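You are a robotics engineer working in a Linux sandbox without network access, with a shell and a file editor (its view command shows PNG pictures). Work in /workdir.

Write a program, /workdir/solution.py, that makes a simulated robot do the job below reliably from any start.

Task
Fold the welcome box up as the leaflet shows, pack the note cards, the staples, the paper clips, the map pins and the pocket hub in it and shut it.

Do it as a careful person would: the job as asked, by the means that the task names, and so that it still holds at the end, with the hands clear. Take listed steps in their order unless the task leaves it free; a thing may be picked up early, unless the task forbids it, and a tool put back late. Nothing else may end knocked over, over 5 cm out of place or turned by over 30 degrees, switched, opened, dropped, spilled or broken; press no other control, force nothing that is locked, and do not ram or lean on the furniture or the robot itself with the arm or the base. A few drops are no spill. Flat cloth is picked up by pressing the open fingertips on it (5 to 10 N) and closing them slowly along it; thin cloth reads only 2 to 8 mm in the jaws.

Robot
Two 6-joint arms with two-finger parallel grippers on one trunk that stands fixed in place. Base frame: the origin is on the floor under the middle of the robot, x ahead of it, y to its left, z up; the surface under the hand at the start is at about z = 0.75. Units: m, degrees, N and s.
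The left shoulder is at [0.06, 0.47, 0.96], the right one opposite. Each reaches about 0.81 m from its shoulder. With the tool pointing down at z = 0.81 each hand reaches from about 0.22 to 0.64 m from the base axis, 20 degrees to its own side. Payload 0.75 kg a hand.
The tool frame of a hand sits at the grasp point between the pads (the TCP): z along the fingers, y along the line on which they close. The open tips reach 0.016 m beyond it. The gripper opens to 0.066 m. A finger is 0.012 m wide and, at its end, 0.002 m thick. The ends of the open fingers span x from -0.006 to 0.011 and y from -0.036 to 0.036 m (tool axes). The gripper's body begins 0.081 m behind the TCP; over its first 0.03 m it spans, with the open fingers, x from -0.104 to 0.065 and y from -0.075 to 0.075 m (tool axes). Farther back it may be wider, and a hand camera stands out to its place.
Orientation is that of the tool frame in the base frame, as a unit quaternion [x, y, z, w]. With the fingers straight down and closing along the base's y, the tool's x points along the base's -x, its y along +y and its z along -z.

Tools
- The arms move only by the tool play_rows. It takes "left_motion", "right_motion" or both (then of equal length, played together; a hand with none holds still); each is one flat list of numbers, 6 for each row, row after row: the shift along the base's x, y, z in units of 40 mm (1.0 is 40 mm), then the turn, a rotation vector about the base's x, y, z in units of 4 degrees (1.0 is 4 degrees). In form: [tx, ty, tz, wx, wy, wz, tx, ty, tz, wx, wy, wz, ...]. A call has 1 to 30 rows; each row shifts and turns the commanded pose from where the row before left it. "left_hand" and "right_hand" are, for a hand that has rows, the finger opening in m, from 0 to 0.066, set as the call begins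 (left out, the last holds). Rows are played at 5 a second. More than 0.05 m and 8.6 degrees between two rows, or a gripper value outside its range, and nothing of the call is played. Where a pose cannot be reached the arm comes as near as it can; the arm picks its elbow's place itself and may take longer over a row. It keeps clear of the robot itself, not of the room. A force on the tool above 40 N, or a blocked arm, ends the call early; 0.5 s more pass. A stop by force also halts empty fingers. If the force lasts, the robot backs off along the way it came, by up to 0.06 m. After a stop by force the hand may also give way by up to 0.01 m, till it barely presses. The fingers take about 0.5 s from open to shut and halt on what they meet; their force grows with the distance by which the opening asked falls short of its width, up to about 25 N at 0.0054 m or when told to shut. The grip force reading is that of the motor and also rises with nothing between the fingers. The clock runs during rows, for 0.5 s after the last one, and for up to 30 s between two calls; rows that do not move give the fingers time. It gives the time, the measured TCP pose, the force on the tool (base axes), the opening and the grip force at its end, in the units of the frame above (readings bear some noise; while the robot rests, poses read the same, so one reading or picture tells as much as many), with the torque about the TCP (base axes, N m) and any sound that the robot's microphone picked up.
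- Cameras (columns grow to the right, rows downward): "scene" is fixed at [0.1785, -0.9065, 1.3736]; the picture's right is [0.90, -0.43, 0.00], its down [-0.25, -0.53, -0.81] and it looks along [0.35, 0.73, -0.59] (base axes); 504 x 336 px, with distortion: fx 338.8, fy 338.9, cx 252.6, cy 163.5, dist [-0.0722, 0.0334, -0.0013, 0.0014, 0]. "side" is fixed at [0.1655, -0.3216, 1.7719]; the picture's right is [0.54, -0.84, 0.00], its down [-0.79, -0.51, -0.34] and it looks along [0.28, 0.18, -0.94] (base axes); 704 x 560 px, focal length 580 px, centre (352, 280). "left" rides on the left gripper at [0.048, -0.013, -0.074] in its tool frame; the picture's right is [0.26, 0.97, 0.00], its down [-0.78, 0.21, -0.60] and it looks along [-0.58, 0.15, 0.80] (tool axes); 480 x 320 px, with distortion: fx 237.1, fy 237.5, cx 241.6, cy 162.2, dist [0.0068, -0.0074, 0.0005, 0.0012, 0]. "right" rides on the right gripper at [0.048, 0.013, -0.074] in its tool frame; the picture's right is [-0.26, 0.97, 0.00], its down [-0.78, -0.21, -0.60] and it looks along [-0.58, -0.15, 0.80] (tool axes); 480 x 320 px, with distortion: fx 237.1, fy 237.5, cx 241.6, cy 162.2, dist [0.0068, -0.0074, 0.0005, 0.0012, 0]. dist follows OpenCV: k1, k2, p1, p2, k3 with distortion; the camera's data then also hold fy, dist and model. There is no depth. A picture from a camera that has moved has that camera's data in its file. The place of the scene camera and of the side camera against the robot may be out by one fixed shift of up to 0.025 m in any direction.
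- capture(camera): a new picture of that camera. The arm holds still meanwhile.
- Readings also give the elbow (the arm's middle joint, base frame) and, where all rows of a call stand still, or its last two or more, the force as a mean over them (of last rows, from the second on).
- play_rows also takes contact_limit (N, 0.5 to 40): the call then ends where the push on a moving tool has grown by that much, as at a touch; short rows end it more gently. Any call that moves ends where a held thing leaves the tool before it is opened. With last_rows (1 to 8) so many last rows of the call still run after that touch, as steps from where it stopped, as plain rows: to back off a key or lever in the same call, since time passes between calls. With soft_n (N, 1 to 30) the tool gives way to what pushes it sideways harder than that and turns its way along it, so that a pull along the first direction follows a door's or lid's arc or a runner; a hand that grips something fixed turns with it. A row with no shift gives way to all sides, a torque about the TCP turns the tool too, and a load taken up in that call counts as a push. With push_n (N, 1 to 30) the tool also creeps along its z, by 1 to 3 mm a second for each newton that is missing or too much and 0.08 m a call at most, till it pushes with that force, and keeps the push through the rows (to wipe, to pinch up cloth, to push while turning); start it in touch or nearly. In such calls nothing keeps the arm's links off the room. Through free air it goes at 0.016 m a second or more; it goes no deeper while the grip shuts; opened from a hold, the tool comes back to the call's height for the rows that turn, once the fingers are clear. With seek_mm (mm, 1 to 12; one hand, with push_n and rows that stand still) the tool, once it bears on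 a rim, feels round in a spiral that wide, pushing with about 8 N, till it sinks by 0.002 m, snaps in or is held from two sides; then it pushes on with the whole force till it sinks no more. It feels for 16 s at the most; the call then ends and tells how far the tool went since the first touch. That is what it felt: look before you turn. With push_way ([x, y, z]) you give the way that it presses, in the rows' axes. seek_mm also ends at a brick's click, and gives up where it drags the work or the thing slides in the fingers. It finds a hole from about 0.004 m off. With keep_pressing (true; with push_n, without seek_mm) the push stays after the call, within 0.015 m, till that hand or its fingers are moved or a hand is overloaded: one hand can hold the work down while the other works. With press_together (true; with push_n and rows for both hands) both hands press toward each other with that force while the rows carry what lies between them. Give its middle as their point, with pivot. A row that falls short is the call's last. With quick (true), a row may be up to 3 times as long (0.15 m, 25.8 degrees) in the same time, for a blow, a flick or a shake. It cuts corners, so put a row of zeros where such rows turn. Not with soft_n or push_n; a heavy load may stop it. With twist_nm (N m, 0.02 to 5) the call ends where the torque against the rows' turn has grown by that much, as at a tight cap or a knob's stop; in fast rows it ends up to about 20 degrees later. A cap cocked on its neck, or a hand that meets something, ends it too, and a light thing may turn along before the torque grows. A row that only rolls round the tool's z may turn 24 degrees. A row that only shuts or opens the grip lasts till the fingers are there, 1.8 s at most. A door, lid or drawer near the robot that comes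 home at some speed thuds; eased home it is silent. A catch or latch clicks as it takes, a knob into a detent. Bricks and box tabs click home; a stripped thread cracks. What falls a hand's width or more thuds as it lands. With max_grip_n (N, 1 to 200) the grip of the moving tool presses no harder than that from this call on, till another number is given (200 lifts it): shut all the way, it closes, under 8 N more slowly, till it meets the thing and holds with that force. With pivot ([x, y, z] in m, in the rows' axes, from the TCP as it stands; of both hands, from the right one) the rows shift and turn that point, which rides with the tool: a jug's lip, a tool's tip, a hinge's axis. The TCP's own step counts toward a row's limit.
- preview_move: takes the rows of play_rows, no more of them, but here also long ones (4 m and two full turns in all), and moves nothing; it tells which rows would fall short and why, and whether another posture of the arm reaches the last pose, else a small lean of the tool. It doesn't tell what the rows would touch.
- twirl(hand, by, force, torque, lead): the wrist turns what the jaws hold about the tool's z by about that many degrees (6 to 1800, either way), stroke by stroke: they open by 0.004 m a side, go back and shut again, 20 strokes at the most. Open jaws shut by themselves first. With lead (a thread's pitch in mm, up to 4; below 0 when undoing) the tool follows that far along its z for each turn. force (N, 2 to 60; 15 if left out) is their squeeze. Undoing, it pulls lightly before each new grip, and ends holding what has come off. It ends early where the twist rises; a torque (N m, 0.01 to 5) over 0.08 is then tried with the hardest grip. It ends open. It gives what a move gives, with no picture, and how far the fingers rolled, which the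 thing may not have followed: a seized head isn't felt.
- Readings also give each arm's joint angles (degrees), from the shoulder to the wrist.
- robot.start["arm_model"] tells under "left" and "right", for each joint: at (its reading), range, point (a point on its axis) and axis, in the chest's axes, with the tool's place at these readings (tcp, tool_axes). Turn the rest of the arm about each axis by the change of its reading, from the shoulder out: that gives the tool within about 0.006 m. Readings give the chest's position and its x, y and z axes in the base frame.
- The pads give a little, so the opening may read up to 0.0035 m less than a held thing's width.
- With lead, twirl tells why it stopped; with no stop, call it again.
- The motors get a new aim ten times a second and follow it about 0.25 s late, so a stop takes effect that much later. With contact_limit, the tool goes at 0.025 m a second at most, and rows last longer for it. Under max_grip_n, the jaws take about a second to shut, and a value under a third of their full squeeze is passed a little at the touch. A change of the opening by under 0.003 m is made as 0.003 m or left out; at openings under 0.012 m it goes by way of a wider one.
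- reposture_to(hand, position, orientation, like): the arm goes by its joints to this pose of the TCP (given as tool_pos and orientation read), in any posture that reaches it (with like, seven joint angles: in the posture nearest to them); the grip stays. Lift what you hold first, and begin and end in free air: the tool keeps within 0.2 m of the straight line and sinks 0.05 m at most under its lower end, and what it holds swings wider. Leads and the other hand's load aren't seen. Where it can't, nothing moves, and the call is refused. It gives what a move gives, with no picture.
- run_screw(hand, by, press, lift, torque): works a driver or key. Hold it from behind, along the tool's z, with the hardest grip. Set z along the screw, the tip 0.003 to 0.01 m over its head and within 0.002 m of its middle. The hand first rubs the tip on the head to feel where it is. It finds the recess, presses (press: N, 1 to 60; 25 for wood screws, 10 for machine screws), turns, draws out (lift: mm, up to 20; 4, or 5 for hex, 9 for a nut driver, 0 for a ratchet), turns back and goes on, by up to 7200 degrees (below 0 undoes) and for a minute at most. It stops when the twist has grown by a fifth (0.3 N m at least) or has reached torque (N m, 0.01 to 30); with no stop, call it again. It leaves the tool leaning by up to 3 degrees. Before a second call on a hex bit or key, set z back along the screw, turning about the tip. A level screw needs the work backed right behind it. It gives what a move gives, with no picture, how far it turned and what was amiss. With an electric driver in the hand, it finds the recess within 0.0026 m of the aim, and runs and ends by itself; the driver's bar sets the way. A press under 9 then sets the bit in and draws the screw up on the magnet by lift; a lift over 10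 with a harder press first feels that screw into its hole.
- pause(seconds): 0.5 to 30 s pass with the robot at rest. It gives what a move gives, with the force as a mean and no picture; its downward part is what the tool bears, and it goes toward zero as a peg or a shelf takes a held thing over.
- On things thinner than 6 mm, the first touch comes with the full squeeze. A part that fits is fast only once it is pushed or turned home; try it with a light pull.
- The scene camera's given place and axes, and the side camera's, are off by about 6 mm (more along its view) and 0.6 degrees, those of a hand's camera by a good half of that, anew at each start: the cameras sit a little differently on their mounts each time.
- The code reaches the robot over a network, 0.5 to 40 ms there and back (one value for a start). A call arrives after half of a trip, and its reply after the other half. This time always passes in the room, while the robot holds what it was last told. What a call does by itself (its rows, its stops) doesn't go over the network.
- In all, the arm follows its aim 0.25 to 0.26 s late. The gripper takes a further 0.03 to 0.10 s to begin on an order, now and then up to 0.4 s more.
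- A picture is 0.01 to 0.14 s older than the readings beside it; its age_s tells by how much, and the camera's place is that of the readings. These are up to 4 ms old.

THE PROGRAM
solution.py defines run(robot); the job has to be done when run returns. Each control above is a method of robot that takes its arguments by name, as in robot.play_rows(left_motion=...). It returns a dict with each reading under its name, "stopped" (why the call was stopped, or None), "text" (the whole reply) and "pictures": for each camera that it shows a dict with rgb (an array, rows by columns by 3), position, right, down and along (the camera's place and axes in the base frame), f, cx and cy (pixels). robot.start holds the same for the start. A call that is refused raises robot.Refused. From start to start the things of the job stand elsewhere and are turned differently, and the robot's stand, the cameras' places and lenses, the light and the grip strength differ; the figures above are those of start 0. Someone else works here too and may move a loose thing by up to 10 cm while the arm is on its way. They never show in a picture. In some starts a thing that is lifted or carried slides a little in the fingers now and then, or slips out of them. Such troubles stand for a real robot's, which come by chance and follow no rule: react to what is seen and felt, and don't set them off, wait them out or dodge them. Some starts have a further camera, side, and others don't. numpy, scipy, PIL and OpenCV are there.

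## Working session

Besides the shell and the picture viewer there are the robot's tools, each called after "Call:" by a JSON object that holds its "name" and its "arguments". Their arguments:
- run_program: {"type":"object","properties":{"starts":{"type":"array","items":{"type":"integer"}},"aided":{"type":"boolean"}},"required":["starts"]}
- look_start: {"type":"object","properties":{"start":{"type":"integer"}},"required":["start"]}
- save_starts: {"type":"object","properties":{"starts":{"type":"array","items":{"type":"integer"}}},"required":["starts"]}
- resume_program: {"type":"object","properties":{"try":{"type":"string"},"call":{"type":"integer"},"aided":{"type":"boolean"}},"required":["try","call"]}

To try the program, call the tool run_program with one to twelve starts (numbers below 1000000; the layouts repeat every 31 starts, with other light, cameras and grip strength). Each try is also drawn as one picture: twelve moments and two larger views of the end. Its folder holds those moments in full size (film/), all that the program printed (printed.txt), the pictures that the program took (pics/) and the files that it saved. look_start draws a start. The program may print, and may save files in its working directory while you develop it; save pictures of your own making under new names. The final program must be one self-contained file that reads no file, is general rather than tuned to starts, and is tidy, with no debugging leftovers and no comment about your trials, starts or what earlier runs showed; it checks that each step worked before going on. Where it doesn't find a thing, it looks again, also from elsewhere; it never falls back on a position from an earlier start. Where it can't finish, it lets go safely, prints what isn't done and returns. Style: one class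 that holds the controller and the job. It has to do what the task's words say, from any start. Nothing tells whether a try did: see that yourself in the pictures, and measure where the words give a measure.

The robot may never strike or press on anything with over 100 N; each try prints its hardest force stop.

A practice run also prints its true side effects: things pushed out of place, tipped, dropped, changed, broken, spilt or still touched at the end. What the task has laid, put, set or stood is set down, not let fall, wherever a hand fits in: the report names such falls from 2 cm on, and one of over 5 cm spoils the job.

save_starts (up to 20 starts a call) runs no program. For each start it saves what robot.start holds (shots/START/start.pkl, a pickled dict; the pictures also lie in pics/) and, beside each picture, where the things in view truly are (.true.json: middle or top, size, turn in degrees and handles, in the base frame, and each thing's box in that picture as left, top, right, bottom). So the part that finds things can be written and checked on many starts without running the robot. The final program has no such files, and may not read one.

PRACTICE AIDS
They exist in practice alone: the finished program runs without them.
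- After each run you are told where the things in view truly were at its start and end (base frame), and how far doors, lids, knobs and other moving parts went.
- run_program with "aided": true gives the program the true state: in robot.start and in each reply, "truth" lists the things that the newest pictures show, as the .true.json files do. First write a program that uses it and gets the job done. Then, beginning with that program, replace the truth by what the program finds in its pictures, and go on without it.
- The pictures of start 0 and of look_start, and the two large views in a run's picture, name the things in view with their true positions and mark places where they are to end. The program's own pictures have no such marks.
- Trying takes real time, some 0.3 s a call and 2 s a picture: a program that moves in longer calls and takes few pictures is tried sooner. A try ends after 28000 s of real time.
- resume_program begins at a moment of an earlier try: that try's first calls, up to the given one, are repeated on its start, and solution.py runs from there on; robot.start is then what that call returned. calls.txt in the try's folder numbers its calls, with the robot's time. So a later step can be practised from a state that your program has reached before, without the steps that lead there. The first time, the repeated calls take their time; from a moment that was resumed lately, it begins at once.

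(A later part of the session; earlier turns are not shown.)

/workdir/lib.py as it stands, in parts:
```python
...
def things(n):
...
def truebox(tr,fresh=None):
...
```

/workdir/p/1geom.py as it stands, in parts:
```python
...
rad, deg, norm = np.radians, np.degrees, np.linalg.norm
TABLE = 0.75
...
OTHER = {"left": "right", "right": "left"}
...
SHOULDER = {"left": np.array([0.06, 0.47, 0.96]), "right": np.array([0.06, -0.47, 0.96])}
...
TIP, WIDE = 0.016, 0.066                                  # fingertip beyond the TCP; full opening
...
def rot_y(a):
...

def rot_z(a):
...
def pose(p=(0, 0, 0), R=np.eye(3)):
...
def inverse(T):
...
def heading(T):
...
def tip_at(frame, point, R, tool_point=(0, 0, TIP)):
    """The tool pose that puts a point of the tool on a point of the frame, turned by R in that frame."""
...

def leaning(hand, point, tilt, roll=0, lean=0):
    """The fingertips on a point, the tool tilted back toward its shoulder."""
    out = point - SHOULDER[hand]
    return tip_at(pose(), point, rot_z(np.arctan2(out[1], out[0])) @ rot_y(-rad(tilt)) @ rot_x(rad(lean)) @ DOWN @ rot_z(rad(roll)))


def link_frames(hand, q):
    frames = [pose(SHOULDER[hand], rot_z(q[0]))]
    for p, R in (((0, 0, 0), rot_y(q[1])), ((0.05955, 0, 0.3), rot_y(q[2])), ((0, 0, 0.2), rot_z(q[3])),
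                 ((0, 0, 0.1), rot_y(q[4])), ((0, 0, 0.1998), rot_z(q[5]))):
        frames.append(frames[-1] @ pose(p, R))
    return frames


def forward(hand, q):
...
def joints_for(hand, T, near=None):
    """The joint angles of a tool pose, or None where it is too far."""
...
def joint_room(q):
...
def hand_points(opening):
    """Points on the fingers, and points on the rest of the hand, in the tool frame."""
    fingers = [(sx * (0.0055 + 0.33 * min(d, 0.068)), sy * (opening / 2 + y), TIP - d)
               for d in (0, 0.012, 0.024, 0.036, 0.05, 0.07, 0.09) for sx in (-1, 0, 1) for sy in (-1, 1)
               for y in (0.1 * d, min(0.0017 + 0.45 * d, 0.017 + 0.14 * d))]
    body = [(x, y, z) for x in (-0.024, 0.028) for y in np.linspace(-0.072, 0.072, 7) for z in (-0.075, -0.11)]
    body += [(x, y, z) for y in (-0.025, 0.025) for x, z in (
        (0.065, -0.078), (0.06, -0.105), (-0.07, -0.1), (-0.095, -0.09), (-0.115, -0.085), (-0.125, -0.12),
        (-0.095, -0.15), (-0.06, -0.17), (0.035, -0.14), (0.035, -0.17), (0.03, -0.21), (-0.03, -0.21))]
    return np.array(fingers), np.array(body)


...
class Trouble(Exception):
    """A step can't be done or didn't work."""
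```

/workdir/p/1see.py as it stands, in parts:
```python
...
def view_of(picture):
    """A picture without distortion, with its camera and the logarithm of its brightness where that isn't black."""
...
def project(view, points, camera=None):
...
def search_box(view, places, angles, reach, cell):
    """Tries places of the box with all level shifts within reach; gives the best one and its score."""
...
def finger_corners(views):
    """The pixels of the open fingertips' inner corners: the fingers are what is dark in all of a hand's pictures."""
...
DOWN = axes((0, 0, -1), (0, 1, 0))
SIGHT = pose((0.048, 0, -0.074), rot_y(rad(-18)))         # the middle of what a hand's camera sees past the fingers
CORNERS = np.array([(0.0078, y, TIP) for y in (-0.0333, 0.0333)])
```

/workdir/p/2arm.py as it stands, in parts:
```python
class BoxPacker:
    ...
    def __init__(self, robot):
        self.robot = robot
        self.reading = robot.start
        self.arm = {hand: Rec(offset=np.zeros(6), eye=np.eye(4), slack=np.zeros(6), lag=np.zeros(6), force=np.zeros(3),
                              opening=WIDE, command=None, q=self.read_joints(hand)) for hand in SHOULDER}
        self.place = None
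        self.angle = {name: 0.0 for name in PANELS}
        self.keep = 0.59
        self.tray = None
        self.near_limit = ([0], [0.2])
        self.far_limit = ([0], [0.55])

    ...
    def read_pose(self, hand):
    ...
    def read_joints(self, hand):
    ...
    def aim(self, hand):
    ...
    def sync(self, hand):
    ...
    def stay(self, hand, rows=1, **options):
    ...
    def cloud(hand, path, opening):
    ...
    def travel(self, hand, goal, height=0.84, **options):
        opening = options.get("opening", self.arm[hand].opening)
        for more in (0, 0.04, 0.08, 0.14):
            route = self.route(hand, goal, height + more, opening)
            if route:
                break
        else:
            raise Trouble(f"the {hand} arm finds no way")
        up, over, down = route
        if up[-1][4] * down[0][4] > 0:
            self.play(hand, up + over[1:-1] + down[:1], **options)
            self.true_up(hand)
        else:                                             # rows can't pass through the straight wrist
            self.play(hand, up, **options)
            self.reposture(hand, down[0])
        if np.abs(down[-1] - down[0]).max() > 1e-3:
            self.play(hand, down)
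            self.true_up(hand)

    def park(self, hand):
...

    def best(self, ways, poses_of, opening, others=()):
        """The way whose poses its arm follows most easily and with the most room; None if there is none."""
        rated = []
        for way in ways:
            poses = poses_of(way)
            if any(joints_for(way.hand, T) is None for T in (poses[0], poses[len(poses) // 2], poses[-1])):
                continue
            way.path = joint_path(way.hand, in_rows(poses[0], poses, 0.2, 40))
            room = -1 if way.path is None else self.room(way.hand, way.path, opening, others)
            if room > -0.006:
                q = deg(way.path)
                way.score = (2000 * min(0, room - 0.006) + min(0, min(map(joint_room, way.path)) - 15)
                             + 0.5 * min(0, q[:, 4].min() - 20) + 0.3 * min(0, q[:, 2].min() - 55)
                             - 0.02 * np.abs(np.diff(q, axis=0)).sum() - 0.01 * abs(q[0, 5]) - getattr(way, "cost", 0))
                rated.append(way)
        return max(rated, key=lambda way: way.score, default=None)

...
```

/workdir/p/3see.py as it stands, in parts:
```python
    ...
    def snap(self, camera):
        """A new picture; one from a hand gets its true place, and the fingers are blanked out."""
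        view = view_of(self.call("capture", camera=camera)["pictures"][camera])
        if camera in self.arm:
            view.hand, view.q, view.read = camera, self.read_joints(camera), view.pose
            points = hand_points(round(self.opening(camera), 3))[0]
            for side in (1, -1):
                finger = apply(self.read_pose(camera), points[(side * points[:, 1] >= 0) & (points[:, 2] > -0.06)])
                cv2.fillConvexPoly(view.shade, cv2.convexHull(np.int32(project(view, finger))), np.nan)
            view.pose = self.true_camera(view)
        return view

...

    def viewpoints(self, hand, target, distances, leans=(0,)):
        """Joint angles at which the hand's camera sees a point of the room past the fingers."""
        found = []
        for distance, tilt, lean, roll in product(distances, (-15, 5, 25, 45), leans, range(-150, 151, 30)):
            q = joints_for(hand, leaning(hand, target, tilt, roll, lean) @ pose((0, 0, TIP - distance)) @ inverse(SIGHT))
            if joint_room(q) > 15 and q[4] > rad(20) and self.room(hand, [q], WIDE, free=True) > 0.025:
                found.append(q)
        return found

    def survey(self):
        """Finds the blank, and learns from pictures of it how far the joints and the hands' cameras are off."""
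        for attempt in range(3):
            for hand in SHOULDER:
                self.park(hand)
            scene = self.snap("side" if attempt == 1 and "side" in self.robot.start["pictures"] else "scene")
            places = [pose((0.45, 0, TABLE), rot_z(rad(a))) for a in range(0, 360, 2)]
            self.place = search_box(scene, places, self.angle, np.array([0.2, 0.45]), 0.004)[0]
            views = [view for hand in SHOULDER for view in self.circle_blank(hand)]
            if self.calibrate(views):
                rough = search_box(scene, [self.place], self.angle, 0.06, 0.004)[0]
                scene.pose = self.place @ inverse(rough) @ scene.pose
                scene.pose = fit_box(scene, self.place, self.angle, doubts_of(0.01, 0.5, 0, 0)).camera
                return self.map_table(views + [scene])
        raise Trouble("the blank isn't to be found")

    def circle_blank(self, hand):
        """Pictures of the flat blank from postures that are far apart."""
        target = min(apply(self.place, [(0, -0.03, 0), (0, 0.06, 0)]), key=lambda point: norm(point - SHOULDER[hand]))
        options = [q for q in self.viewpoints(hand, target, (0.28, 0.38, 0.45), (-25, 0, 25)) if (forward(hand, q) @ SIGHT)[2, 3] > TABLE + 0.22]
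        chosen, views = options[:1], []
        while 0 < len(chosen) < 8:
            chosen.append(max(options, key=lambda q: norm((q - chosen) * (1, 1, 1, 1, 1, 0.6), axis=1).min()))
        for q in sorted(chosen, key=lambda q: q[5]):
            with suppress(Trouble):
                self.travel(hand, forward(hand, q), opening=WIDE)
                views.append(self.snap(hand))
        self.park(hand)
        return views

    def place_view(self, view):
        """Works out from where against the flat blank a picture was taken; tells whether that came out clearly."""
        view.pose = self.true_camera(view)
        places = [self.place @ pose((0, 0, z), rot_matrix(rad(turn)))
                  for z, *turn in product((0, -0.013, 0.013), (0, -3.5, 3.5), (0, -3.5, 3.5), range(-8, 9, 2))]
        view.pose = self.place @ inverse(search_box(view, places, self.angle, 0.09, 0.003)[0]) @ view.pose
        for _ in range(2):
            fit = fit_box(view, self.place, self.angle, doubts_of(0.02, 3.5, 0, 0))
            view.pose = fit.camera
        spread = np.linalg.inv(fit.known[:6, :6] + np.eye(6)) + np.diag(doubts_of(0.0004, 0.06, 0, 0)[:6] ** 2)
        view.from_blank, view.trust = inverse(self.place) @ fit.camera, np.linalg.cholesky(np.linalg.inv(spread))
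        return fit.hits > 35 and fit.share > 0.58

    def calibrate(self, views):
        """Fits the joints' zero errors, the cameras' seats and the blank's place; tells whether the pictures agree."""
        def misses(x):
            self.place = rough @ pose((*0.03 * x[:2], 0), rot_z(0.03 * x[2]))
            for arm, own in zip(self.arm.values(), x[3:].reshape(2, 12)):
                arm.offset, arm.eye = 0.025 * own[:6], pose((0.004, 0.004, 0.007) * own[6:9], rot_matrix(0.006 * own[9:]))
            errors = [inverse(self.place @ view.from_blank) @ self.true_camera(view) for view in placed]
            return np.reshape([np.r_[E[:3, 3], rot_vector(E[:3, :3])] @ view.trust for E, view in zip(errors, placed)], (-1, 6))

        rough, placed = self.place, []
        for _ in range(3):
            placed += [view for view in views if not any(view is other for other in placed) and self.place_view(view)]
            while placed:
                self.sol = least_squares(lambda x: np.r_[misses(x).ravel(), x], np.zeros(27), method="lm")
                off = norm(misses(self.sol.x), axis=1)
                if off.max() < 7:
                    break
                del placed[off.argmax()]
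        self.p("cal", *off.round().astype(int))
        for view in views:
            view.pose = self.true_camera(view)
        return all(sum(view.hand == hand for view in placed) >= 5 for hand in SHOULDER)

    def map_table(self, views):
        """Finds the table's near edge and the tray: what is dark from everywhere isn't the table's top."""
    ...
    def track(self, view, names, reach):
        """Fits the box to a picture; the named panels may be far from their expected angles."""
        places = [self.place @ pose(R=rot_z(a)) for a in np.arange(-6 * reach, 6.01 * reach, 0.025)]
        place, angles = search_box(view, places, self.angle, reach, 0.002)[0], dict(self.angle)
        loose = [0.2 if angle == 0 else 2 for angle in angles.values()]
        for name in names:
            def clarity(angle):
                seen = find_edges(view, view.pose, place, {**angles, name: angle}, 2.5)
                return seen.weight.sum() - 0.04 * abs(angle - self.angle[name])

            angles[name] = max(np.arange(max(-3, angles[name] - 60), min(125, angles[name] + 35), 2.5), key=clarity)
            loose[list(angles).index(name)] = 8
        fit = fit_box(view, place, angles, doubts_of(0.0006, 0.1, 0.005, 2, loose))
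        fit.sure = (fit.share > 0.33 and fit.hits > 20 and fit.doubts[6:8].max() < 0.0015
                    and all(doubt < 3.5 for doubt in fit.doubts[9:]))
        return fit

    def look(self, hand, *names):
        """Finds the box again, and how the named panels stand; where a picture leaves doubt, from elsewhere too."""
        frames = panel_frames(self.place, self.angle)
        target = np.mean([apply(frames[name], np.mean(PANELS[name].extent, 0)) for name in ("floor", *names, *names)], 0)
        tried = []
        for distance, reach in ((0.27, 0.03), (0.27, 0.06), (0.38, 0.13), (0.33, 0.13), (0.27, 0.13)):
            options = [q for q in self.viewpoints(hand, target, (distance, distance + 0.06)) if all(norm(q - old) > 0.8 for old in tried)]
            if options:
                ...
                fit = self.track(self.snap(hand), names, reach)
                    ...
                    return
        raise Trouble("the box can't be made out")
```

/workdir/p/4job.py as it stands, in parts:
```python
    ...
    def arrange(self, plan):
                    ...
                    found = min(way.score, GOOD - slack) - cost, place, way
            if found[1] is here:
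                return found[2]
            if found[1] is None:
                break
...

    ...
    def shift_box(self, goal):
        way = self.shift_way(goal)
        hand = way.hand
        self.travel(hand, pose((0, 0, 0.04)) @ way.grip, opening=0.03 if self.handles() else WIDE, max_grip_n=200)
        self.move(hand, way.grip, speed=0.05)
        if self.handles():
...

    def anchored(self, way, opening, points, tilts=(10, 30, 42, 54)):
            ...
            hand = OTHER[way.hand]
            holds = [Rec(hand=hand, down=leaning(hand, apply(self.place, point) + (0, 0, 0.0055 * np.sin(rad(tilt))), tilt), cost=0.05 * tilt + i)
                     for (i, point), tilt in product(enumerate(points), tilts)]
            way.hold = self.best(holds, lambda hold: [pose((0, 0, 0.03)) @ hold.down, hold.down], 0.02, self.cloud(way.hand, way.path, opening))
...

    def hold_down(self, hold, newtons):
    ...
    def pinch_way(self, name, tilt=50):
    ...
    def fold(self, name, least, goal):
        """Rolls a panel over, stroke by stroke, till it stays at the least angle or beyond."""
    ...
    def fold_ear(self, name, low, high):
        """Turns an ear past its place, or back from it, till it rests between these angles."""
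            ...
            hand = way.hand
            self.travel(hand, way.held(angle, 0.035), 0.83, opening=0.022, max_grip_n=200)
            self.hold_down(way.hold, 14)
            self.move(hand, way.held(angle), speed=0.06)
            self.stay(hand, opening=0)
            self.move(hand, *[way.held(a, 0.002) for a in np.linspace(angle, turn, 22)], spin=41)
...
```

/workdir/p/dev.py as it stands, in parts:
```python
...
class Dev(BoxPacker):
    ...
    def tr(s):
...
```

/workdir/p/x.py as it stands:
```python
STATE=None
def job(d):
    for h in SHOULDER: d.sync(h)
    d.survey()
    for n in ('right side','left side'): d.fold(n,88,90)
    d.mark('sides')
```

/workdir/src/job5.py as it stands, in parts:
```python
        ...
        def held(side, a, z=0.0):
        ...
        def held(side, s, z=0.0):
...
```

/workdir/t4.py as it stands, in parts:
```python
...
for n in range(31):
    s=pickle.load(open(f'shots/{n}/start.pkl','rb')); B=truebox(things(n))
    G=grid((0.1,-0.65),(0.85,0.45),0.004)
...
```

```bash
cd /workdir; python3 - <<'E'
s=open('/workdir/p/3see.py').read()
s=s.replace("view.hand, view.q, view.read = camera, self.read_joints(camera), view.pose\n","view.hand, view.q, view.read = camera, self.read_joints(camera), view.pose\n            view.seat = inverse(self.read_pose(camera)) @ view.read\n")
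s=s.replace("if joint_room(q) > 15 and q[4] > rad(20) and self.room","if joint_room(q) > 15 and q[4] > rad(20) and q[2] < rad(135) and abs(q[0]) < rad(75) and self.room")
s=s.replace('''    def survey(self):''','''    def peer(self, hand, target, distance, tried=()):
        """A picture of a point from as straight above it as the arm easily gets, in a posture unlike the tried views'."""
        options = [q for q in self.viewpoints(hand, target, (distance, distance + 0.06)) if all(norm(q - view.q) > 0.8 for view in tried)]
        if not options:
            raise Trouble(f"the {hand} hand gets no new view")
        q = min(options, key=lambda q: norm(q - self.arm[hand].q) + 8 * norm((forward(hand, q) @ SIGHT)[:2, 3] - target[:2]))
        self.travel(hand, forward(hand, q), opening=WIDE, max_grip_n=200)
        return self.snap(hand)

    def survey(self):''')
s=s.replace('''                return self.map_table(views + [scene])''','''                self.map_table(views + [scene])
                return self.map_table(views + [scene, self.peer(nearer_hand(self.tray), self.tray[:3, 3], 0.36)])''')
a=s.index("        tried = []\n"); b=s.index('''        raise Trouble("the box can't''')
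s=s[:a]+'''        views = []
        for distance, reach in ((0.27, 0.03), (0.27, 0.06), (0.38, 0.13), (0.33, 0.13), (0.27, 0.13)):
            views.append(self.peer(hand, target, distance, views))
            fit = self.track(views[-1], names, reach)
            if fit.sure:
                self.place = fit.place
                self.angle = {name: angle if self.angle[name] or name in names else 0.0 for name, angle in fit.angles.items()}
                return
'''+s[b:]
s=s.replace('''        rough, placed = self.place, []
''','''        def all_misses(x):
            return np.r_[x, misses(x).ravel(), np.ravel([project(own[0], CORNERS, own[0].seat @ self.arm[own[0].hand].eye) - pixels
                                                         for own, pixels in zip(by_hand, corners)])]

        rough, placed = self.place, []
        by_hand = [own for own in ([view for view in views if view.hand == hand] for hand in SHOULDER) if len(own) > 3]
        corners = [finger_corners(own) for own in by_hand]
''')
s=s.replace("self.sol = least_squares(lambda x: np.r_[misses(x).ravel(), x], np.zeros(27), method=\"lm\")\n                off = norm(misses(self.sol.x), axis=1)","off = norm(misses(least_squares(all_misses, np.zeros(27), method=\"lm\").x), axis=1)")
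s=s.replace("if off.max() < 7:","if off.max() < 9:").replace("fit.share > 0.33 and","fit.share > 0.5 and").replace("for _ in range(3):\n            placed +=","for _ in range(2):\n            placed +=")
open('/workdir/p/3see.py','w').write(s)
s=open('/workdir/p/1geom.py').read()
s=s.replace('''def link_frames(''','''def nearer_hand(T):
    return "left" if T[1, 3] > 0 else "right"


def link_frames(''')
s=s.replace("fingers = [(sx * (0.0055","fingers = [(0.0025 + sx * (0.0055")
open('/workdir/p/1geom.py','w').write(s)
s=open('/workdir/p/4job.py').read()
s=s.replace("(0, 0, 0.0055 * np.sin(rad(tilt)))","(0, 0, 0.008 * np.sin(rad(tilt)))")
open('/workdir/p/4job.py','w').write(s)
s=open('/workdir/p/x.py').read()
s+='''    for n in ('right back ear','left back ear'): d.fold_ear(n,87,96)
    for n in ('right front ear','left front ear'): d.fold_ear(n,84,90)
    d.mark('ears')
'''
open('/workdir/p/x.py','w').write(s)
E
cat > mock.py <<'E'
from lib import *
import traceback
EDGE={}
class Mock(BoxPacker):
    def __init__(s,n):
        st=pickle.load(open(f'shots/{n}/start.pkl','rb')); super().__init__(Rec(start=st,Refused=KeyError)); s.out=[]; s.rows=0; s.tr=things(n)
        s.place=truebox(s.tr); V=[]
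        try: s.tray,s.near_limit,s.far_limit=pickle.load(open(f'v/map{n}.pkl','rb'))
        except OSError:
            for c in ('scene','side'):
                v=view_of(st['pictures'][c]); v.pose=s.place@inverse(search_box(v,[s.place],s.angle,0.06,0.004)[0])@v.pose; V.append(v)
            s.map_table(V); pickle.dump((s.tray,s.near_limit,s.far_limit),open(f'v/map{n}.pkl','wb'))
        for h in SHOULDER: s.park(h)
    def p(s,*a): pass
    def note(s,*a): pass
    def mark(s,*a): pass
    def play(s,hand,path,opening=None,force=None,**o):
        a=s.arm[hand]; a.q=path[-1]; s.rows+=len(path)+2.5
        if opening is not None: a.opening=opening
        if force is not None: a.force=np.array(force,float)
    def reposture(s,h,q): s.arm[h].q=q; s.out.append('REPOST')
    def tool(s,h): return s.aim(h)
    def opening(s,h): return s.arm[h].opening
    def true_up(s,h): pass
    def catch_up(s,h): pass
    def press(s,h,n): s.stay(h,4,force=(0,0,-n))
    def wait(s,t): s.rows+=5*t
    def snap(s,h): return Rec(q=s.arm[h].q)
    def track(s,v,names,reach): return Rec(sure=True,place=s.place,angles=s.angle)
    def stroke(s,way,angle,length,goal):
        super().stroke(way,angle,length,goal); return min(goal,55+angle*1.6)
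    def shift_box(s,g): s.out.append(f'>({g[0,3]*100:.0f},{g[1,3]*100:.0f},{deg(heading(g))%360:.0f})'); super().shift_box(g)
    def arrange(s,plan):
        w=super().arrange(plan); t=f'{w.hand[0]}{-w.score:.0f}'
        if t!=s.out[-1]: s.out.append(t)
        return w
def dry(n):
    m=Mock(n); t=time.time(); m.out.append(f'{n}:({m.place[0,3]*100:.0f},{m.place[1,3]*100:.0f},{deg(heading(m.place))%360:.0f})')
    try: job(m)
    except Trouble as e: m.out.append('FAIL '+str(e)[:40]+' in '+'/'.join(f.name for f in traceback.extract_tb(e.__traceback__)[2:5]))
    return ' '.join(m.out)+f' T{m.rows/5:.0f} cpu{time.time()-t:.0f}'
def main(j):
    global job; job=j
    from multiprocessing import Pool
    cv2.setNumThreads(1)
    for r in Pool(2).imap(dry,[int(a) for a in sys.argv[1:]] or range(31)): print(r,flush=True)
E
cat > m1.py <<'E'
from mock import *
def job(d):
    for n in ('right side','left side'): d.fold(n,88,90)
    d.out.append('E')
    for n in ('right back ear','left back ear'): d.fold_ear(n,87,96)
    for n in ('right front ear','left front ear'): d.fold_ear(n,84,90)
    d.out.append('T'); d.fold('wall top',20,30)
main(job)
E
OMP_NUM_THREADS=1 timeout 550 python3 m1.py 0 2 4 6 8 9 11 20 24 29
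```

```text
0:(35,-19,152) >(41,-19,152) r5 r12 E r16 r5 >(37,-13,168) l14 FAIL the right arm finds no way in fold_ear/hold_down/travel T303 cpu5
2:(46,-25,168) r5 r9 E >(46,-28,168) r7 r5 >(40,-31,184) r37 r5 T r6 T392 cpu17
4:(36,-10,137) r24 r4 E >(40,-10,145) r8 r4 l10 >(38,-16,161) FAIL the right arm finds no way in fold_ear/arrange/arrange T324 cpu2
6:(34,-10,184) >(40,-16,184) r11 >(38,-16,176) r7 E r9 r5 >(38,-10,176) l7 >(38,-22,176) FAIL the right arm finds no way in fold_ear/arrange/arrange T359 cpu4
8:(52,-32,163) r11 >(50,-32,147) r7 E >(44,-29,187) r7 r5 >(40,-32,203) FAIL the right arm finds no way in fold_ear/arrange/arrange T297 cpu15
9:(34,-22,194) >(40,-25,194) r14 E r5 >(38,-22,186) FAIL the right arm finds no way in fold_ear/arrange/arrange T299 cpu5
11:(48,-32,31) >(46,-38,31) r14 r5 E >(46,-35,23) r6 r10 r6 r7 T r5 T395 cpu2
20:(48,-19,179) >(48,-28,179) r7 >(46,-28,163) r8 E r7 r5 >(42,-22,195) r27 REPOST >(44,-28,187) r6 REPOST T r6 T431 cpu19
24:(37,-8,187) FAIL there is no place where the hands get at in fold/arrange/arrange T8 cpu0
29:(41,-18,160) r5 r6 E r10 r5 FAIL there is no place where the hands get at in fold_ear/arrange/arrange T263 cpu7
```

```bash
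cd /workdir; python3 - <<'E'
s=open('/workdir/p/1geom.py').read()
a=s.index('def leaning('); b=s.index('def nearer_hand')
s=s[:a]+'''def leaning(hand, point, tilt, roll=0, swing=0):
    """The fingertips on a point, the tool tilted back toward its shoulder or, by swing, past it."""
    out = point - SHOULDER[hand]
    return tip_at(pose(), point, rot_z(np.arctan2(out[1], out[0]) + rad(swing)) @ rot_y(-rad(tilt)) @ DOWN @ rot_z(rad(roll)))


'''+s[b:]
open('/workdir/p/1geom.py','w').write(s)
s=open('/workdir/p/3see.py').read()
s=s.replace("leans=(0,)","swings=(0,)").replace("distance, tilt, lean, roll in product(distances, (-15, 5, 25, 45), leans,","distance, tilt, swing, roll in product(distances, (-15, 5, 25, 40, 52), swings,").replace("tilt, roll, lean) @","tilt, roll, swing) @").replace("(0.28, 0.38, 0.45), (-25, 0, 25))","(0.28, 0.38, 0.45), (-60, 0, 60))")
s=s.replace("if (forward(hand, q) @ SIGHT)[2, 3] > TABLE + 0.22]","if forward(hand, q)[2, 3] > TABLE + 0.17]")
open('/workdir/p/3see.py','w').write(s)
s=open('/workdir/p/4job.py').read()
s=s.replace('''np.sin(rad(tilt))), tilt), cost=0.05 * tilt + i)
                     for (i, point), tilt in product(enumerate(points), tilts)]''','''np.sin(rad(tilt))), tilt, 0, swing), cost=0.05 * tilt + 0.5 * i)
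                     for (i, point), tilt, swing in product(enumerate(points), tilts, (0, -35, 35))]''')
s=s.replace('''            if found[1] is here:
                return found[2]''','''            if found[1] is here:
                self.make_room(found[2].hand, found[2].path)
                return found[2]''')
s=s.replace('''        hand = way.hand
        self.travel(hand, pose((0, 0, 0.04)) @ way.grip''','''        hand = way.hand
        self.park(OTHER[hand])
        self.travel(hand, pose((0, 0, 0.04)) @ way.grip''')
s=s.replace('''            self.travel(hand, way.held(angle, 0.035), 0.83, opening=0.022, max_grip_n=200)
            self.hold_down(way.hold, 14)
''','''            self.hold_down(way.hold, 14)
            self.travel(hand, way.held(angle, 0.035), 0.83, opening=0.022, max_grip_n=200)
''')
open('/workdir/p/4job.py','w').write(s)
s=open('/workdir/p/2arm.py').read()
s=s.replace('''        for more in (0, 0.04, 0.08, 0.14):
            route = self.route(hand, goal, height + more, opening)
            if route:
                break
        else:''','''        self.make_room(hand, np.linspace(self.arm[hand].q, joints_for(hand, goal), 6).tolist())
        for more in (0, 0.04, 0.08, 0.14, 0.2):
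            route = self.route(hand, goal, height + more, opening)
            if route:
                break
        else:''')
s=s.replace('''        opening = options.get("opening", self.arm[hand].opening)
''','''        opening = options.get("opening", self.arm[hand].opening)
        if joints_for(hand, goal) is None:
            raise Trouble(f"the {hand} arm doesn't reach that far")
''')
s=s.replace('''    def best(self''','''    def make_room(self, hand, path):
        """Parks the other arm if it is idle and near this path."""
        other = self.arm[OTHER[hand]]
        gap = cKDTree(self.cloud(OTHER[hand], [other.q], WIDE)).query(self.cloud(hand, path[1:], WIDE))[0].min()
        if gap < 0.05 and not other.force.any() and not other.busy:
            self.arm[hand].busy = True
            try:
                self.park(OTHER[hand])
            finally:
                self.arm[hand].busy = False

    def best(self''').replace("opening=WIDE, command=None,","opening=WIDE, busy=False, command=None,")
open('/workdir/p/2arm.py','w').write(s)
s=open('/workdir/mock.py').read()
s=s.replace("            s.map_table(V); pickle","""            s.map_table(V)
            c=np.array([s.tr[k]['centre'] for k in ('note cards','map pins','pocket hub') if k in s.tr])
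            if norm(s.tray[:2,3]-(c[0]+c[1:].mean(0))[:2]/2)>0.05:
                d=c[1:].mean(0)-c[0]; s.tray=pose((*(c[0]+c[1:].mean(0))[:2]/2,TABLE),rot_z(np.arctan2(d[1],d[0])+np.pi/2)); print('tray fixed',n)
            pickle""")
open('/workdir/mock.py','w').write(s)
E
rm v/map*.pkl
cat >> p/4job.py <<'E'

    def raise_sides(self):
        sides = sorted(("left side", "right side"), key=lambda name: -getattr(self.pinch_way(name), "score", -99))
        for name in sides:
            self.fold(name, 88, 90)

    def turn_ears(self):
        for name, low, high in (("back ear", 87, 96), ("front ear", 84, 90)):
            for side in ("left ", "right "):
                self.fold_ear(side + name, low, high)
E
cat > m1.py <<'E'
from mock import *
def job(d):
    d.raise_sides(); d.out.append('E'); d.turn_ears()
    d.out.append('T'); d.fold('wall top',20,30)
main(job)
E
cat > p/x.py <<'E'
STATE=None
def job(d):
    for h in SHOULDER: d.sync(h)
    d.survey()
    d.raise_sides(); d.mark('sides')
    d.turn_ears(); d.mark('ears')
E
./mk; OMP_NUM_THREADS=1 timeout 550 python3 m1.py
```

```text
0:(35,-19,152) r6 >(39,-19,152) r12 E r5 r15 r12 >(39,-19,168) >(39,-19,176) r10 T r8 T434 cpu4
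1:(38,-20,158) r6 >(40,-20,166) r5 E r5 r9 r19 >(38,-26,182) r18 T r7 T419 cpu7
2:(46,-25,168) r5 r9 E r5 r6 >(42,-28,168) r6 >(38,-22,176) r13 T r7 T420 cpu10
3:(40,-19,154) r5 r6 E r5 r14 r18 >(40,-19,170) >(40,-19,178) r11 T r7 T421 cpu4
4:(36,-10,137) r4 r24 E r4 >(40,-10,145) r8 >(38,-16,161) r22 r14 T r26 FAIL the right arm finds no way in fold/stroke/stroke T399 cpu3
5:(36,-21,160) r6 >(40,-21,160) r5 E r5 r10 r13 >(38,-24,176) r26 T r7 T424 cpu7
6:(34,-10,184) r8 >(40,-10,176) r18 >(40,-13,168) r12 E r5 r10 >(36,-19,184) r6 >(38,-10,176) l7 T >(34,-13,192) r7 T482 cpu9
7:(45,-20,160) r5 r7 E r5 >(39,-23,168) r6 >(37,-20,176) r11 T r8 T418 cpu9
8:(52,-32,163) r11 >(50,-32,147) r7 E >(44,-29,179) r5 >(44,-29,187) r6 r5 >(40,-32,203) r22 T r5 T448 cpu22
9:(34,-22,194) r11 >(40,-22,186) r16 E r5 r6 r32 T r7 T427 cpu10
10:(38,-21,179) r8 >(42,-21,171) r5 E r5 >(40,-24,171) r6 >(38,-21,179) r11 T r7 T447 cpu7
11:(48,-32,31) r6 >(44,-29,351) r8 E >(46,-32,7) r7 r6 r7 r5 T r4 T393 cpu4
12:(45,-13,150) r10 >(43,-16,158) r7 E r5 r6 >(37,-22,174) r6 r11 T r8 T433 cpu3
13:(41,-25,183) r5 r10 E r5 >(39,-22,183) r16 T r7 T408 cpu11
14:(39,-19,155) r6 r16 E r5 r13 r12 >(39,-19,163) r15 T >(39,-19,171) r8 T420 cpu3
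15:(35,-9,181) r11 >(41,-15,173) r6 E r5 >(35,-18,181) r6 >(39,-18,173) r10 T >(39,-18,181) r7 T465 cpu10
16:(39,-14,178) r10 >(41,-17,170) r5 E r5 >(37,-20,178) r7 >(39,-20,178) r11 T r7 T444 cpu10
17:(42,-27,352) r8 >(44,-27,352) r5 E >(44,-27,360) r7 r10 r5 T r5 T394 cpu2
18:(34,-16,182) r7 >(40,-16,174) r13 E r5 >(38,-19,174) r11 >(38,-19,182) r15 T r7 T441 cpu7
19:(39,-21,187) r9 >(41,-21,187) r5 E r5 >(41,-24,187) r6 r12 T r6 T443 cpu5
20:(48,-19,179) >(48,-28,179) r7 >(46,-28,163) r8 E r5 r6 >(44,-31,163) r7 >(42,-22,187) r11 T r6 T449 cpu15
21:(47,-24,194) r10 >(43,-21,170) r7 E r5 >(39,-24,170) r6 >(39,-21,178) r11 T r7 T428 cpu28
22:(48,-19,180) >(42,-22,180) r8 >(48,-25,156) r6 E r5 r6 >(44,-31,172) r6 >(42,-22,188) r11 T r6 T454 cpu13
23:(48,-18,155) r10 >(46,-21,155) r6 E r5 >(42,-27,163) r6 >(40,-21,179) r11 T r7 T435 cpu13
24:(37,-8,187) >(37,-14,187) r9 >(41,-14,171) r6 E r5 >(37,-20,179) r6 >(39,-20,171) r10 T r8 T462 cpu11
25:(40,-27,195) r7 >(38,-24,179) r8 E r5 r6 r5 >(40,-27,195) r15 T r6 T428 cpu11
26:(42,-14,164) r6 r9 E r5 >(40,-23,172) r7 >(38,-20,172) r10 T r8 T424 cpu10
27:(40,-24,192) r12 >(42,-24,192) r5 E r5 r7 r12 T r6 T402 cpu5
28:(37,-16,183) r8 >(41,-16,175) r5 E r5 r9 >(39,-22,175) r7 r14 T r7 T433 cpu7
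29:(41,-18,160) r5 r6 E r5 r10 >(39,-21,168) r9 r14 T r8 T417 cpu5
30:(33,-7,180) r9 >(39,-10,180) >(41,-10,172) r12 E r5 >(35,-19,180) r6 >(39,-7,180) l6 T >(33,-13,188) r7 T484 cpu14
```

Call:
{"name": "run_program", "arguments": {"starts": [0,20,8,6], "aided": true}}

```text
start 0: the program ran to its end; ended at 715 s after 308 calls; force stops 0; side effects: none; picture: runs/073_start0/film.png
truly, at the start (base frame, m): welcome box middle [0.347, -0.19, 0.751], turned 152.0 degrees; note cards middle [0.362, 0.132, 0.763], turned 91.0 degrees; welcome box inside top [0.346, -0.191, 0.753], turned 152.0 degrees; staples middle [0.447, 0.101, 0.762], turned 176.0 degrees; paper clips middle [0.447, 0.167, 0.764], turned -179.0 degrees; map pins middle [0.544, 0.094, 0.764], turned 174.0 degrees; pocket hub middle [0.544, 0.162, 0.762], turned -180.0 degrees; welcome box front wall middle [0.396, -0.096, 0.751], turned to -0.0 degrees (shut 90.0, open 0.0); welcome box wall top middle [0.409, -0.072, 0.751], turned to -0.0 degrees (shut 90.0, open 0.0); welcome box right front ear middle [0.286, -0.036, 0.751], turned to -0.0 degrees (shut 90.0, open 0.0); welcome box right side middle [0.236, -0.131, 0.751], turned to 0.0 degrees (shut 90.0, open 0.0); welcome box inner wall middle [0.422, -0.048, 0.751], turned to -0.0 degrees (shut 90.0, open 0.0); welcome box back wall middle [0.297, -0.283, 0.751], turned to -0.0 degrees (shut 90.0, open 0.0); welcome box left front ear middle [0.508, -0.154, 0.751], turned to -0.0 degrees (shut 90.0, open 0.0); welcome box left side middle [0.458, -0.249, 0.751], turned to 0.0 degrees (shut 90.0, open 0.0); welcome box right back ear middle [0.187, -0.224, 0.751], turned to 0.0 degrees (shut 90.0, open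 0.0)
truly, at the end (base frame, m): welcome box middle [0.376, -0.19, 0.752], turned 172.0 degrees; note cards middle [0.362, 0.132, 0.763], turned 91.0 degrees; welcome box inside top [0.375, -0.192, 0.753], turned 172.0 degrees; staples middle [0.447, 0.101, 0.762], turned 176.0 degrees; paper clips middle [0.447, 0.167, 0.764], turned -179.0 degrees; map pins middle [0.544, 0.094, 0.764], turned 174.0 degrees; pocket hub middle [0.544, 0.162, 0.762], turned -180.0 degrees; welcome box left front ear middle [0.46, -0.122, 0.778], turned to 87.5 degrees (shut 90.0, open 0.0); welcome box inner wall middle [0.398, -0.032, 0.752], turned to 0.5 degrees (shut 90.0, open 0.0); welcome box wall top middle [0.394, -0.058, 0.752], turned to 0.6 degrees (shut 90.0, open 0.0); welcome box front wall middle [0.391, -0.085, 0.752], turned to -1.1 degrees (shut 90.0, open 0.0); welcome box left side middle [0.478, -0.205, 0.776], turned to 86.0 degrees (shut 90.0, open 0.0); goods tray middle [0.46, 0.129, 0.754], turned 88.0 degrees; welcome box right front ear middle [0.316, -0.1, 0.776], turned to 85.8 degrees (shut 90.0, open 0.0); welcome box right side middle [0.276, -0.176, 0.776], turned to 91.3 degrees (shut 90.0, open 0.0); welcome box right back ear middle [0.291, -0.256, 0.775], turned to 91.6 degrees (shut 90.0, open 0.0)
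truly, parts that move: welcome box front wall turns from 90 (shut) to 0 (open) degrees: -0 at the start, -2.4 to 0.2 on the way, -1.1 at the end; welcome box wall top turns from 90 (shut) to 0 (open) degrees: -0 at the start, -0.2 to 0.7 on the way, 0.6 at the end; welcome box right front ear turns from 90 (shut) to 0 (open) degrees: -0 at the start, -72.1 to 144.8 on the way, 85.8 at the end; welcome box right side turns from 90 (shut) to 0 (open) degrees: 0 at the start, 0 to 158.6 on the way, 91.3 at the end; welcome box inner wall turns from 90 (shut) to 0 (open) degrees: -0 at the start, -0 to 1.5 on the way, 0.5 at the end; welcome box back wall turns from 90 (shut) to 0 (open) degrees: -0 at the start, -0.7 to 0.2 on the way, -0.5 at the end; welcome box left front ear turns from 90 (shut) to 0 (open) degrees: -0 at the start, -55.7 to 147.8 on the way, 87.5 at the end; welcome box left side turns from 90 (shut) to 0 (open) degrees: 0 at the start, 0 to 153.8 on the way, 86 at the end

start 20: the program ran to its end; ended at 735 s after 323 calls; force stops 0; side effects: none; picture: runs/073_start20/film.png
truly, at the start (base frame, m): welcome box middle [0.481, -0.191, 0.751], turned 179.0 degrees; note cards middle [0.42, 0.151, 0.763], turned 70.0 degrees; welcome box inside top [0.481, -0.193, 0.753], turned 179.0 degrees; staples middle [0.489, 0.092, 0.762], turned 155.0 degrees; paper clips middle [0.512, 0.153, 0.764], turned 160.0 degrees; map pins middle [0.577, 0.051, 0.764], turned 153.0 degrees; pocket hub middle [0.601, 0.114, 0.762], turned 159.0 degrees; goods tray middle [0.51, 0.113, 0.754], turned 67.0 degrees; welcome box right front ear middle [0.359, -0.081, 0.751], turned to -0.0 degrees (shut 90.0, open 0.0); welcome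 box right side middle [0.356, -0.188, 0.751], turned to 0.0 degrees (shut 90.0, open 0.0); welcome box inner wall middle [0.485, -0.031, 0.751], turned to -0.0 degrees (shut 90.0, open 0.0); welcome box wall top middle [0.485, -0.058, 0.751], turned to -0.0 degrees (shut 90.0, open 0.0); welcome box right back ear middle [0.354, -0.293, 0.751], turned to 0.0 degrees (shut 90.0, open 0.0); welcome box front wall middle [0.484, -0.085, 0.751], turned to -0.0 degrees (shut 90.0, open 0.0); welcome box back wall middle [0.479, -0.297, 0.751], turned to -0.0 degrees (shut 90.0, open 0.0); welcome box right lid wing middle [0.361, -0.398, 0.751], turned to 0.0 degrees (shut 90.0, open 0.0)
truly, at the end (base frame, m): welcome box middle [0.403, -0.229, 0.752], turned -175.0 degrees; note cards middle [0.42, 0.151, 0.763], turned 70.0 degrees; welcome box inside top [0.403, -0.23, 0.753], turned -175.0 degrees; staples middle [0.489, 0.092, 0.762], turned 155.0 degrees; paper clips middle [0.512, 0.153, 0.764], turned 160.0 degrees; map pins middle [0.577, 0.051, 0.764], turned 153.0 degrees; pocket hub middle [0.601, 0.114, 0.762], turned 159.0 degrees; welcome box left front ear middle [0.469, -0.143, 0.778], turned to 87.2 degrees (shut 90.0, open 0.0); welcome box inner wall middle [0.388, -0.069, 0.752], turned to 0.6 degrees (shut 90.0, open 0.0); welcome box wall top middle [0.391, -0.096, 0.752], turned to 0.5 degrees (shut 90.0, open 0.0); welcome box front wall middle [0.393, -0.123, 0.752], turned to -1.2 degrees (shut 90.0, open 0.0); welcome box right side middle [0.302, -0.238, 0.776], turned to 91.8 degrees (shut 90.0, open 0.0); welcome box right front ear middle [0.324, -0.156, 0.775], turned to 87.9 degrees (shut 90.0, open 0.0); goods tray middle [0.51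, 0.113, 0.754], turned 67.0 degrees; welcome box left side middle [0.505, -0.219, 0.776], turned to 87.2 degrees (shut 90.0, open 0.0); welcome box right back ear middle [0.336, -0.313, 0.775], turned to 90.9 degrees (shut 90.0, open 0.0)
truly, parts that move: welcome box right front ear turns from 90 (shut) to 0 (open) degrees: -0 at the start, -74.1 to 148.3 on the way, 87.9 at the end; welcome box right side turns from 90 (shut) to 0 (open) degrees: 0 at the start, 0 to 159.4 on the way, 91.8 at the end; welcome box inner wall turns from 90 (shut) to 0 (open) degrees: -0 at the start, -0 to 1.4 on the way, 0.6 at the end; welcome box wall top turns from 90 (shut) to 0 (open) degrees: -0 at the start, -0.1 to 0.7 on the way, 0.5 at the end; welcome box right back ear turns from 90 (shut) to 0 (open) degrees: 0 at the start, -74 to 153.2 on the way, 90.9 at the end; welcome box front wall turns from 90 (shut) to 0 (open) degrees: -0 at the start, -2.2 to 0.2 on the way, -1.2 at the end; welcome box back wall turns from 90 (shut) to 0 (open) degrees: -0 at the start, -1 to 0.3 on the way, 0.3 at the end; welcome box right lid wing turns from 90 (shut) to 0 (open) degrees: 0 at the start, 0 to 0 on the way, 0 at the end

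start 8: the program ran to its end; ended at 778 s after 330 calls; force stops 0; side effects: none; picture: runs/073_start8/film.png
truly, at the start (base frame, m): welcome box middle [0.523, -0.32, 0.751], turned 163.0 degrees; note cards middle [0.388, 0.188, 0.763], turned -4.0 degrees; welcome box inside top [0.522, -0.321, 0.753], turned 163.0 degrees; staples middle [0.35, 0.106, 0.762], turned 81.0 degrees; paper clips middle [0.416, 0.1, 0.764], turned 86.0 degrees; map pins middle [0.334, 0.01, 0.764], turned 79.0 degrees; pocket hub middle [0.402, 0.004, 0.762], turned 85.0 degrees; welcome box right front ear middle [0.435, -0.18, 0.751], turned to -0.0 degrees (shut 90.0, open 0.0); goods tray middle [0.376, 0.091, 0.754], turned -7.0 degrees; welcome box right side middle [0.403, -0.282, 0.751], turned to 0.0 degrees (shut 90.0, open 0.0); welcome box right back ear middle [0.371, -0.383, 0.751], turned to 0.0 degrees (shut 90.0, open 0.0); welcome box front wall middle [0.554, -0.219, 0.751], turned to -0.0 degrees (shut 90.0, open 0.0); welcome box wall top middle [0.562, -0.193, 0.751], turned to -0.0 degrees (shut 90.0, open 0.0); welcome box inner wall middle [0.57, -0.167, 0.751], turned to -0.0 degrees (shut 90.0, open 0.0); welcome box back wall middle [0.491, -0.421, 0.751], turned to -0.0 degrees (shut 90.0, open 0.0); welcome box right lid wing middle [0.35, -0.485, 0.751], turned to 0.0 degrees (shut 90.0, open 0.0)
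truly, at the end (base frame, m): welcome box middle [0.41, -0.255, 0.752], turned -177.0 degrees; note cards middle [0.388, 0.188, 0.763], turned -4.0 degrees; welcome box inside top [0.41, -0.257, 0.753], turned -177.0 degrees; staples middle [0.35, 0.106, 0.762], turned 81.0 degrees; paper clips middle [0.416, 0.101, 0.764], turned 86.0 degrees; map pins middle [0.334, 0.01, 0.764], turned 79.0 degrees; pocket hub middle [0.402, 0.004, 0.762], turned 85.0 degrees; welcome box left front ear middle [0.479, -0.172, 0.778], turned to 87.1 degrees (shut 90.0, open 0.0); welcome box inner wall middle [0.402, -0.095, 0.752], turned to 0.4 degrees (shut 90.0, open 0.0); welcome box wall top middle [0.403, -0.122, 0.752], turned to 0.6 degrees (shut 90.0, open 0.0); welcome box front wall middle [0.404, -0.149, 0.752], turned to -1.3 degrees (shut 90.0, open 0.0); welcome box right side middle [0.309, -0.26, 0.776], turned to 91.0 degrees (shut 90.0, open 0.0); welcome box right front ear middle [0.334, -0.179, 0.776], turned to 87.2 degrees (shut 90.0, open 0.0); welcome box left side middle [0.512, -0.25, 0.776], turned to 86.8 degrees (shut 90.0, open 0.0); welcome box right back ear middle [0.339, -0.336, 0.775], turned to 91.4 degrees (shut 90.0, open 0.0); goods tray middle [0.376, 0.091, 0.754], turned -7.0 degrees
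truly, parts that move: welcome box right front ear turns from 90 (shut) to 0 (open) degrees: -0 at the start, -68 to 147.1 on the way, 87.2 at the end; welcome box right side turns from 90 (shut) to 0 (open) degrees: 0 at the start, 0 to 157.3 on the way, 91 at the end; welcome box right back ear turns from 90 (shut) to 0 (open) degrees: 0 at the start, -67.9 to 154 on the way, 91.4 at the end; welcome box front wall turns from 90 (shut) to 0 (open) degrees: -0 at the start, -3.6 to 0.2 on the way, -1.3 at the end; welcome box wall top turns from 90 (shut) to 0 (open) degrees: -0 at the start, -0.1 to 1 on the way, 0.6 at the end; welcome box inner wall turns from 90 (shut) to 0 (open) degrees: -0 at the start, -0 to 1.9 on the way, 0.4 at the end; welcome box back wall turns from 90 (shut) to 0 (open) degrees: -0 at the start, -0.7 to 0.3 on the way, 0.3 at the end; welcome box right lid wing turns from 90 (shut) to 0 (open) degrees: 0 at the start, 0 to 0 on the way, 0 at the end

start 6: the program ran to its end; ended at 207 s after 76 calls; force stops 1, the hardest at 40 N; side effects: kit box is still touched; picture: runs/073_start6/film.png
truly, at the start (base frame, m): welcome box middle [0.338, -0.095, 0.751], turned -176.0 degrees; note cards middle [0.398, 0.166, 0.763], turned 179.0 degrees; welcome box inside top [0.338, -0.097, 0.753], turned -176.0 degrees; staples middle [0.432, 0.25, 0.762], turned -96.0 degrees; paper clips middle [0.366, 0.253, 0.764], turned -91.0 degrees; map pins middle [0.443, 0.346, 0.764], turned -98.0 degrees; pocket hub middle [0.376, 0.349, 0.762], turned -92.0 degrees; welcome box front wall middle [0.331, 0.01, 0.751], turned to -0.0 degrees (shut 90.0, open 0.0); welcome box wall top middle [0.329, 0.037,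 0.751], turned to -0.0 degrees (shut 90.0, open 0.0); welcome box inner wall middle [0.327, 0.064, 0.751], turned to -0.0 degrees (shut 90.0, open 0.0); welcome box left front ear middle [0.456, 0.021, 0.751], turned to -0.0 degrees (shut 90.0, open 0.0); welcome box left side middle [0.464, -0.087, 0.751], turned to 0.0 degrees (shut 90.0, open 0.0); goods tray middle [0.405, 0.264, 0.754], turned 176.0 degrees; welcome box right side middle [0.213, -0.104, 0.751], turned to 0.0 degrees (shut 90.0, open 0.0); welcome box back wall middle [0.346, -0.201, 0.751], turned to -0.0 degrees (shut 90.0, open 0.0); welcome box left back ear middle [0.471, -0.192, 0.751], turned to 0.0 degrees (shut 90.0, open 0.0)
truly, at the end (base frame, m): welcome box middle [0.325, -0.101, 0.753], turned -177.0 degrees; note cards middle [0.398, 0.166, 0.763], turned 179.0 degrees; welcome box inside top [0.325, -0.102, 0.754], turned -177.0 degrees; staples middle [0.432, 0.25, 0.762], turned -96.0 degrees; paper clips middle [0.366, 0.253, 0.764], turned -91.0 degrees; map pins middle [0.443, 0.346, 0.764], turned -98.0 degrees; pocket hub middle [0.376, 0.349, 0.762], turned -92.0 degrees; welcome box left side middle [0.451, -0.094, 0.754], turned to 2.6 degrees (shut 90.0, open 0.0); welcome box left back ear middle [0.456, -0.199, 0.755], turned to 0.2 degrees (shut 90.0, open 0.0); welcome box left front ear middle [0.445, 0.013, 0.754], turned to 0.1 degrees (shut 90.0, open 0.0); welcome box back wall middle [0.331, -0.206, 0.753], turned to -0.6 degrees (shut 90.0, open 0.0); welcome box front wall middle [0.32, 0.005, 0.752], turned to 0.1 degrees (shut 90.0, open 0.0); welcome box wall top middle [0.319, 0.032, 0.752], turned to -0.0 degrees (shut 90.0, open 0.0); welcome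 box inner wall middle [0.317, 0.059, 0.752], turned to -0.0 degrees (shut 90.0, open 0.0); welcome box left lid wing middle [0.451, -0.304, 0.753], turned to 0.0 degrees (shut 90.0, open 0.0); welcome box right side middle [0.2, -0.107, 0.752], turned to 0.0 degrees (shut 90.0, open 0.0)
truly, parts that move: welcome box front wall turns from 90 (shut) to 0 (open) degrees: -0 at the start, -0 to 0.1 on the way, 0.1 at the end; welcome box wall top turns from 90 (shut) to 0 (open) degrees: -0 at the start, -0 to -0 on the way, -0 at the end; welcome box inner wall turns from 90 (shut) to 0 (open) degrees: -0 at the start, -0 to -0 on the way, -0 at the end; welcome box left front ear turns from 90 (shut) to 0 (open) degrees: -0 at the start, -0 to 0.1 on the way, 0.1 at the end; welcome box left side turns from 90 (shut) to 0 (open) degrees: 0 at the start, 0 to 18.7 on the way, 2.6 at the end; welcome box right side turns from 90 (shut) to 0 (open) degrees: 0 at the start, 0 to 0 on the way, 0 at the end; welcome box back wall turns from 90 (shut) to 0 (open) degrees: -0 at the start, -0.6 to -0 on the way, -0.6 at the end; welcome box left back ear turns from 90 (shut) to 0 (open) degrees: 0 at the start, 0 to 0.2 on the way, 0.2 at the end
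```

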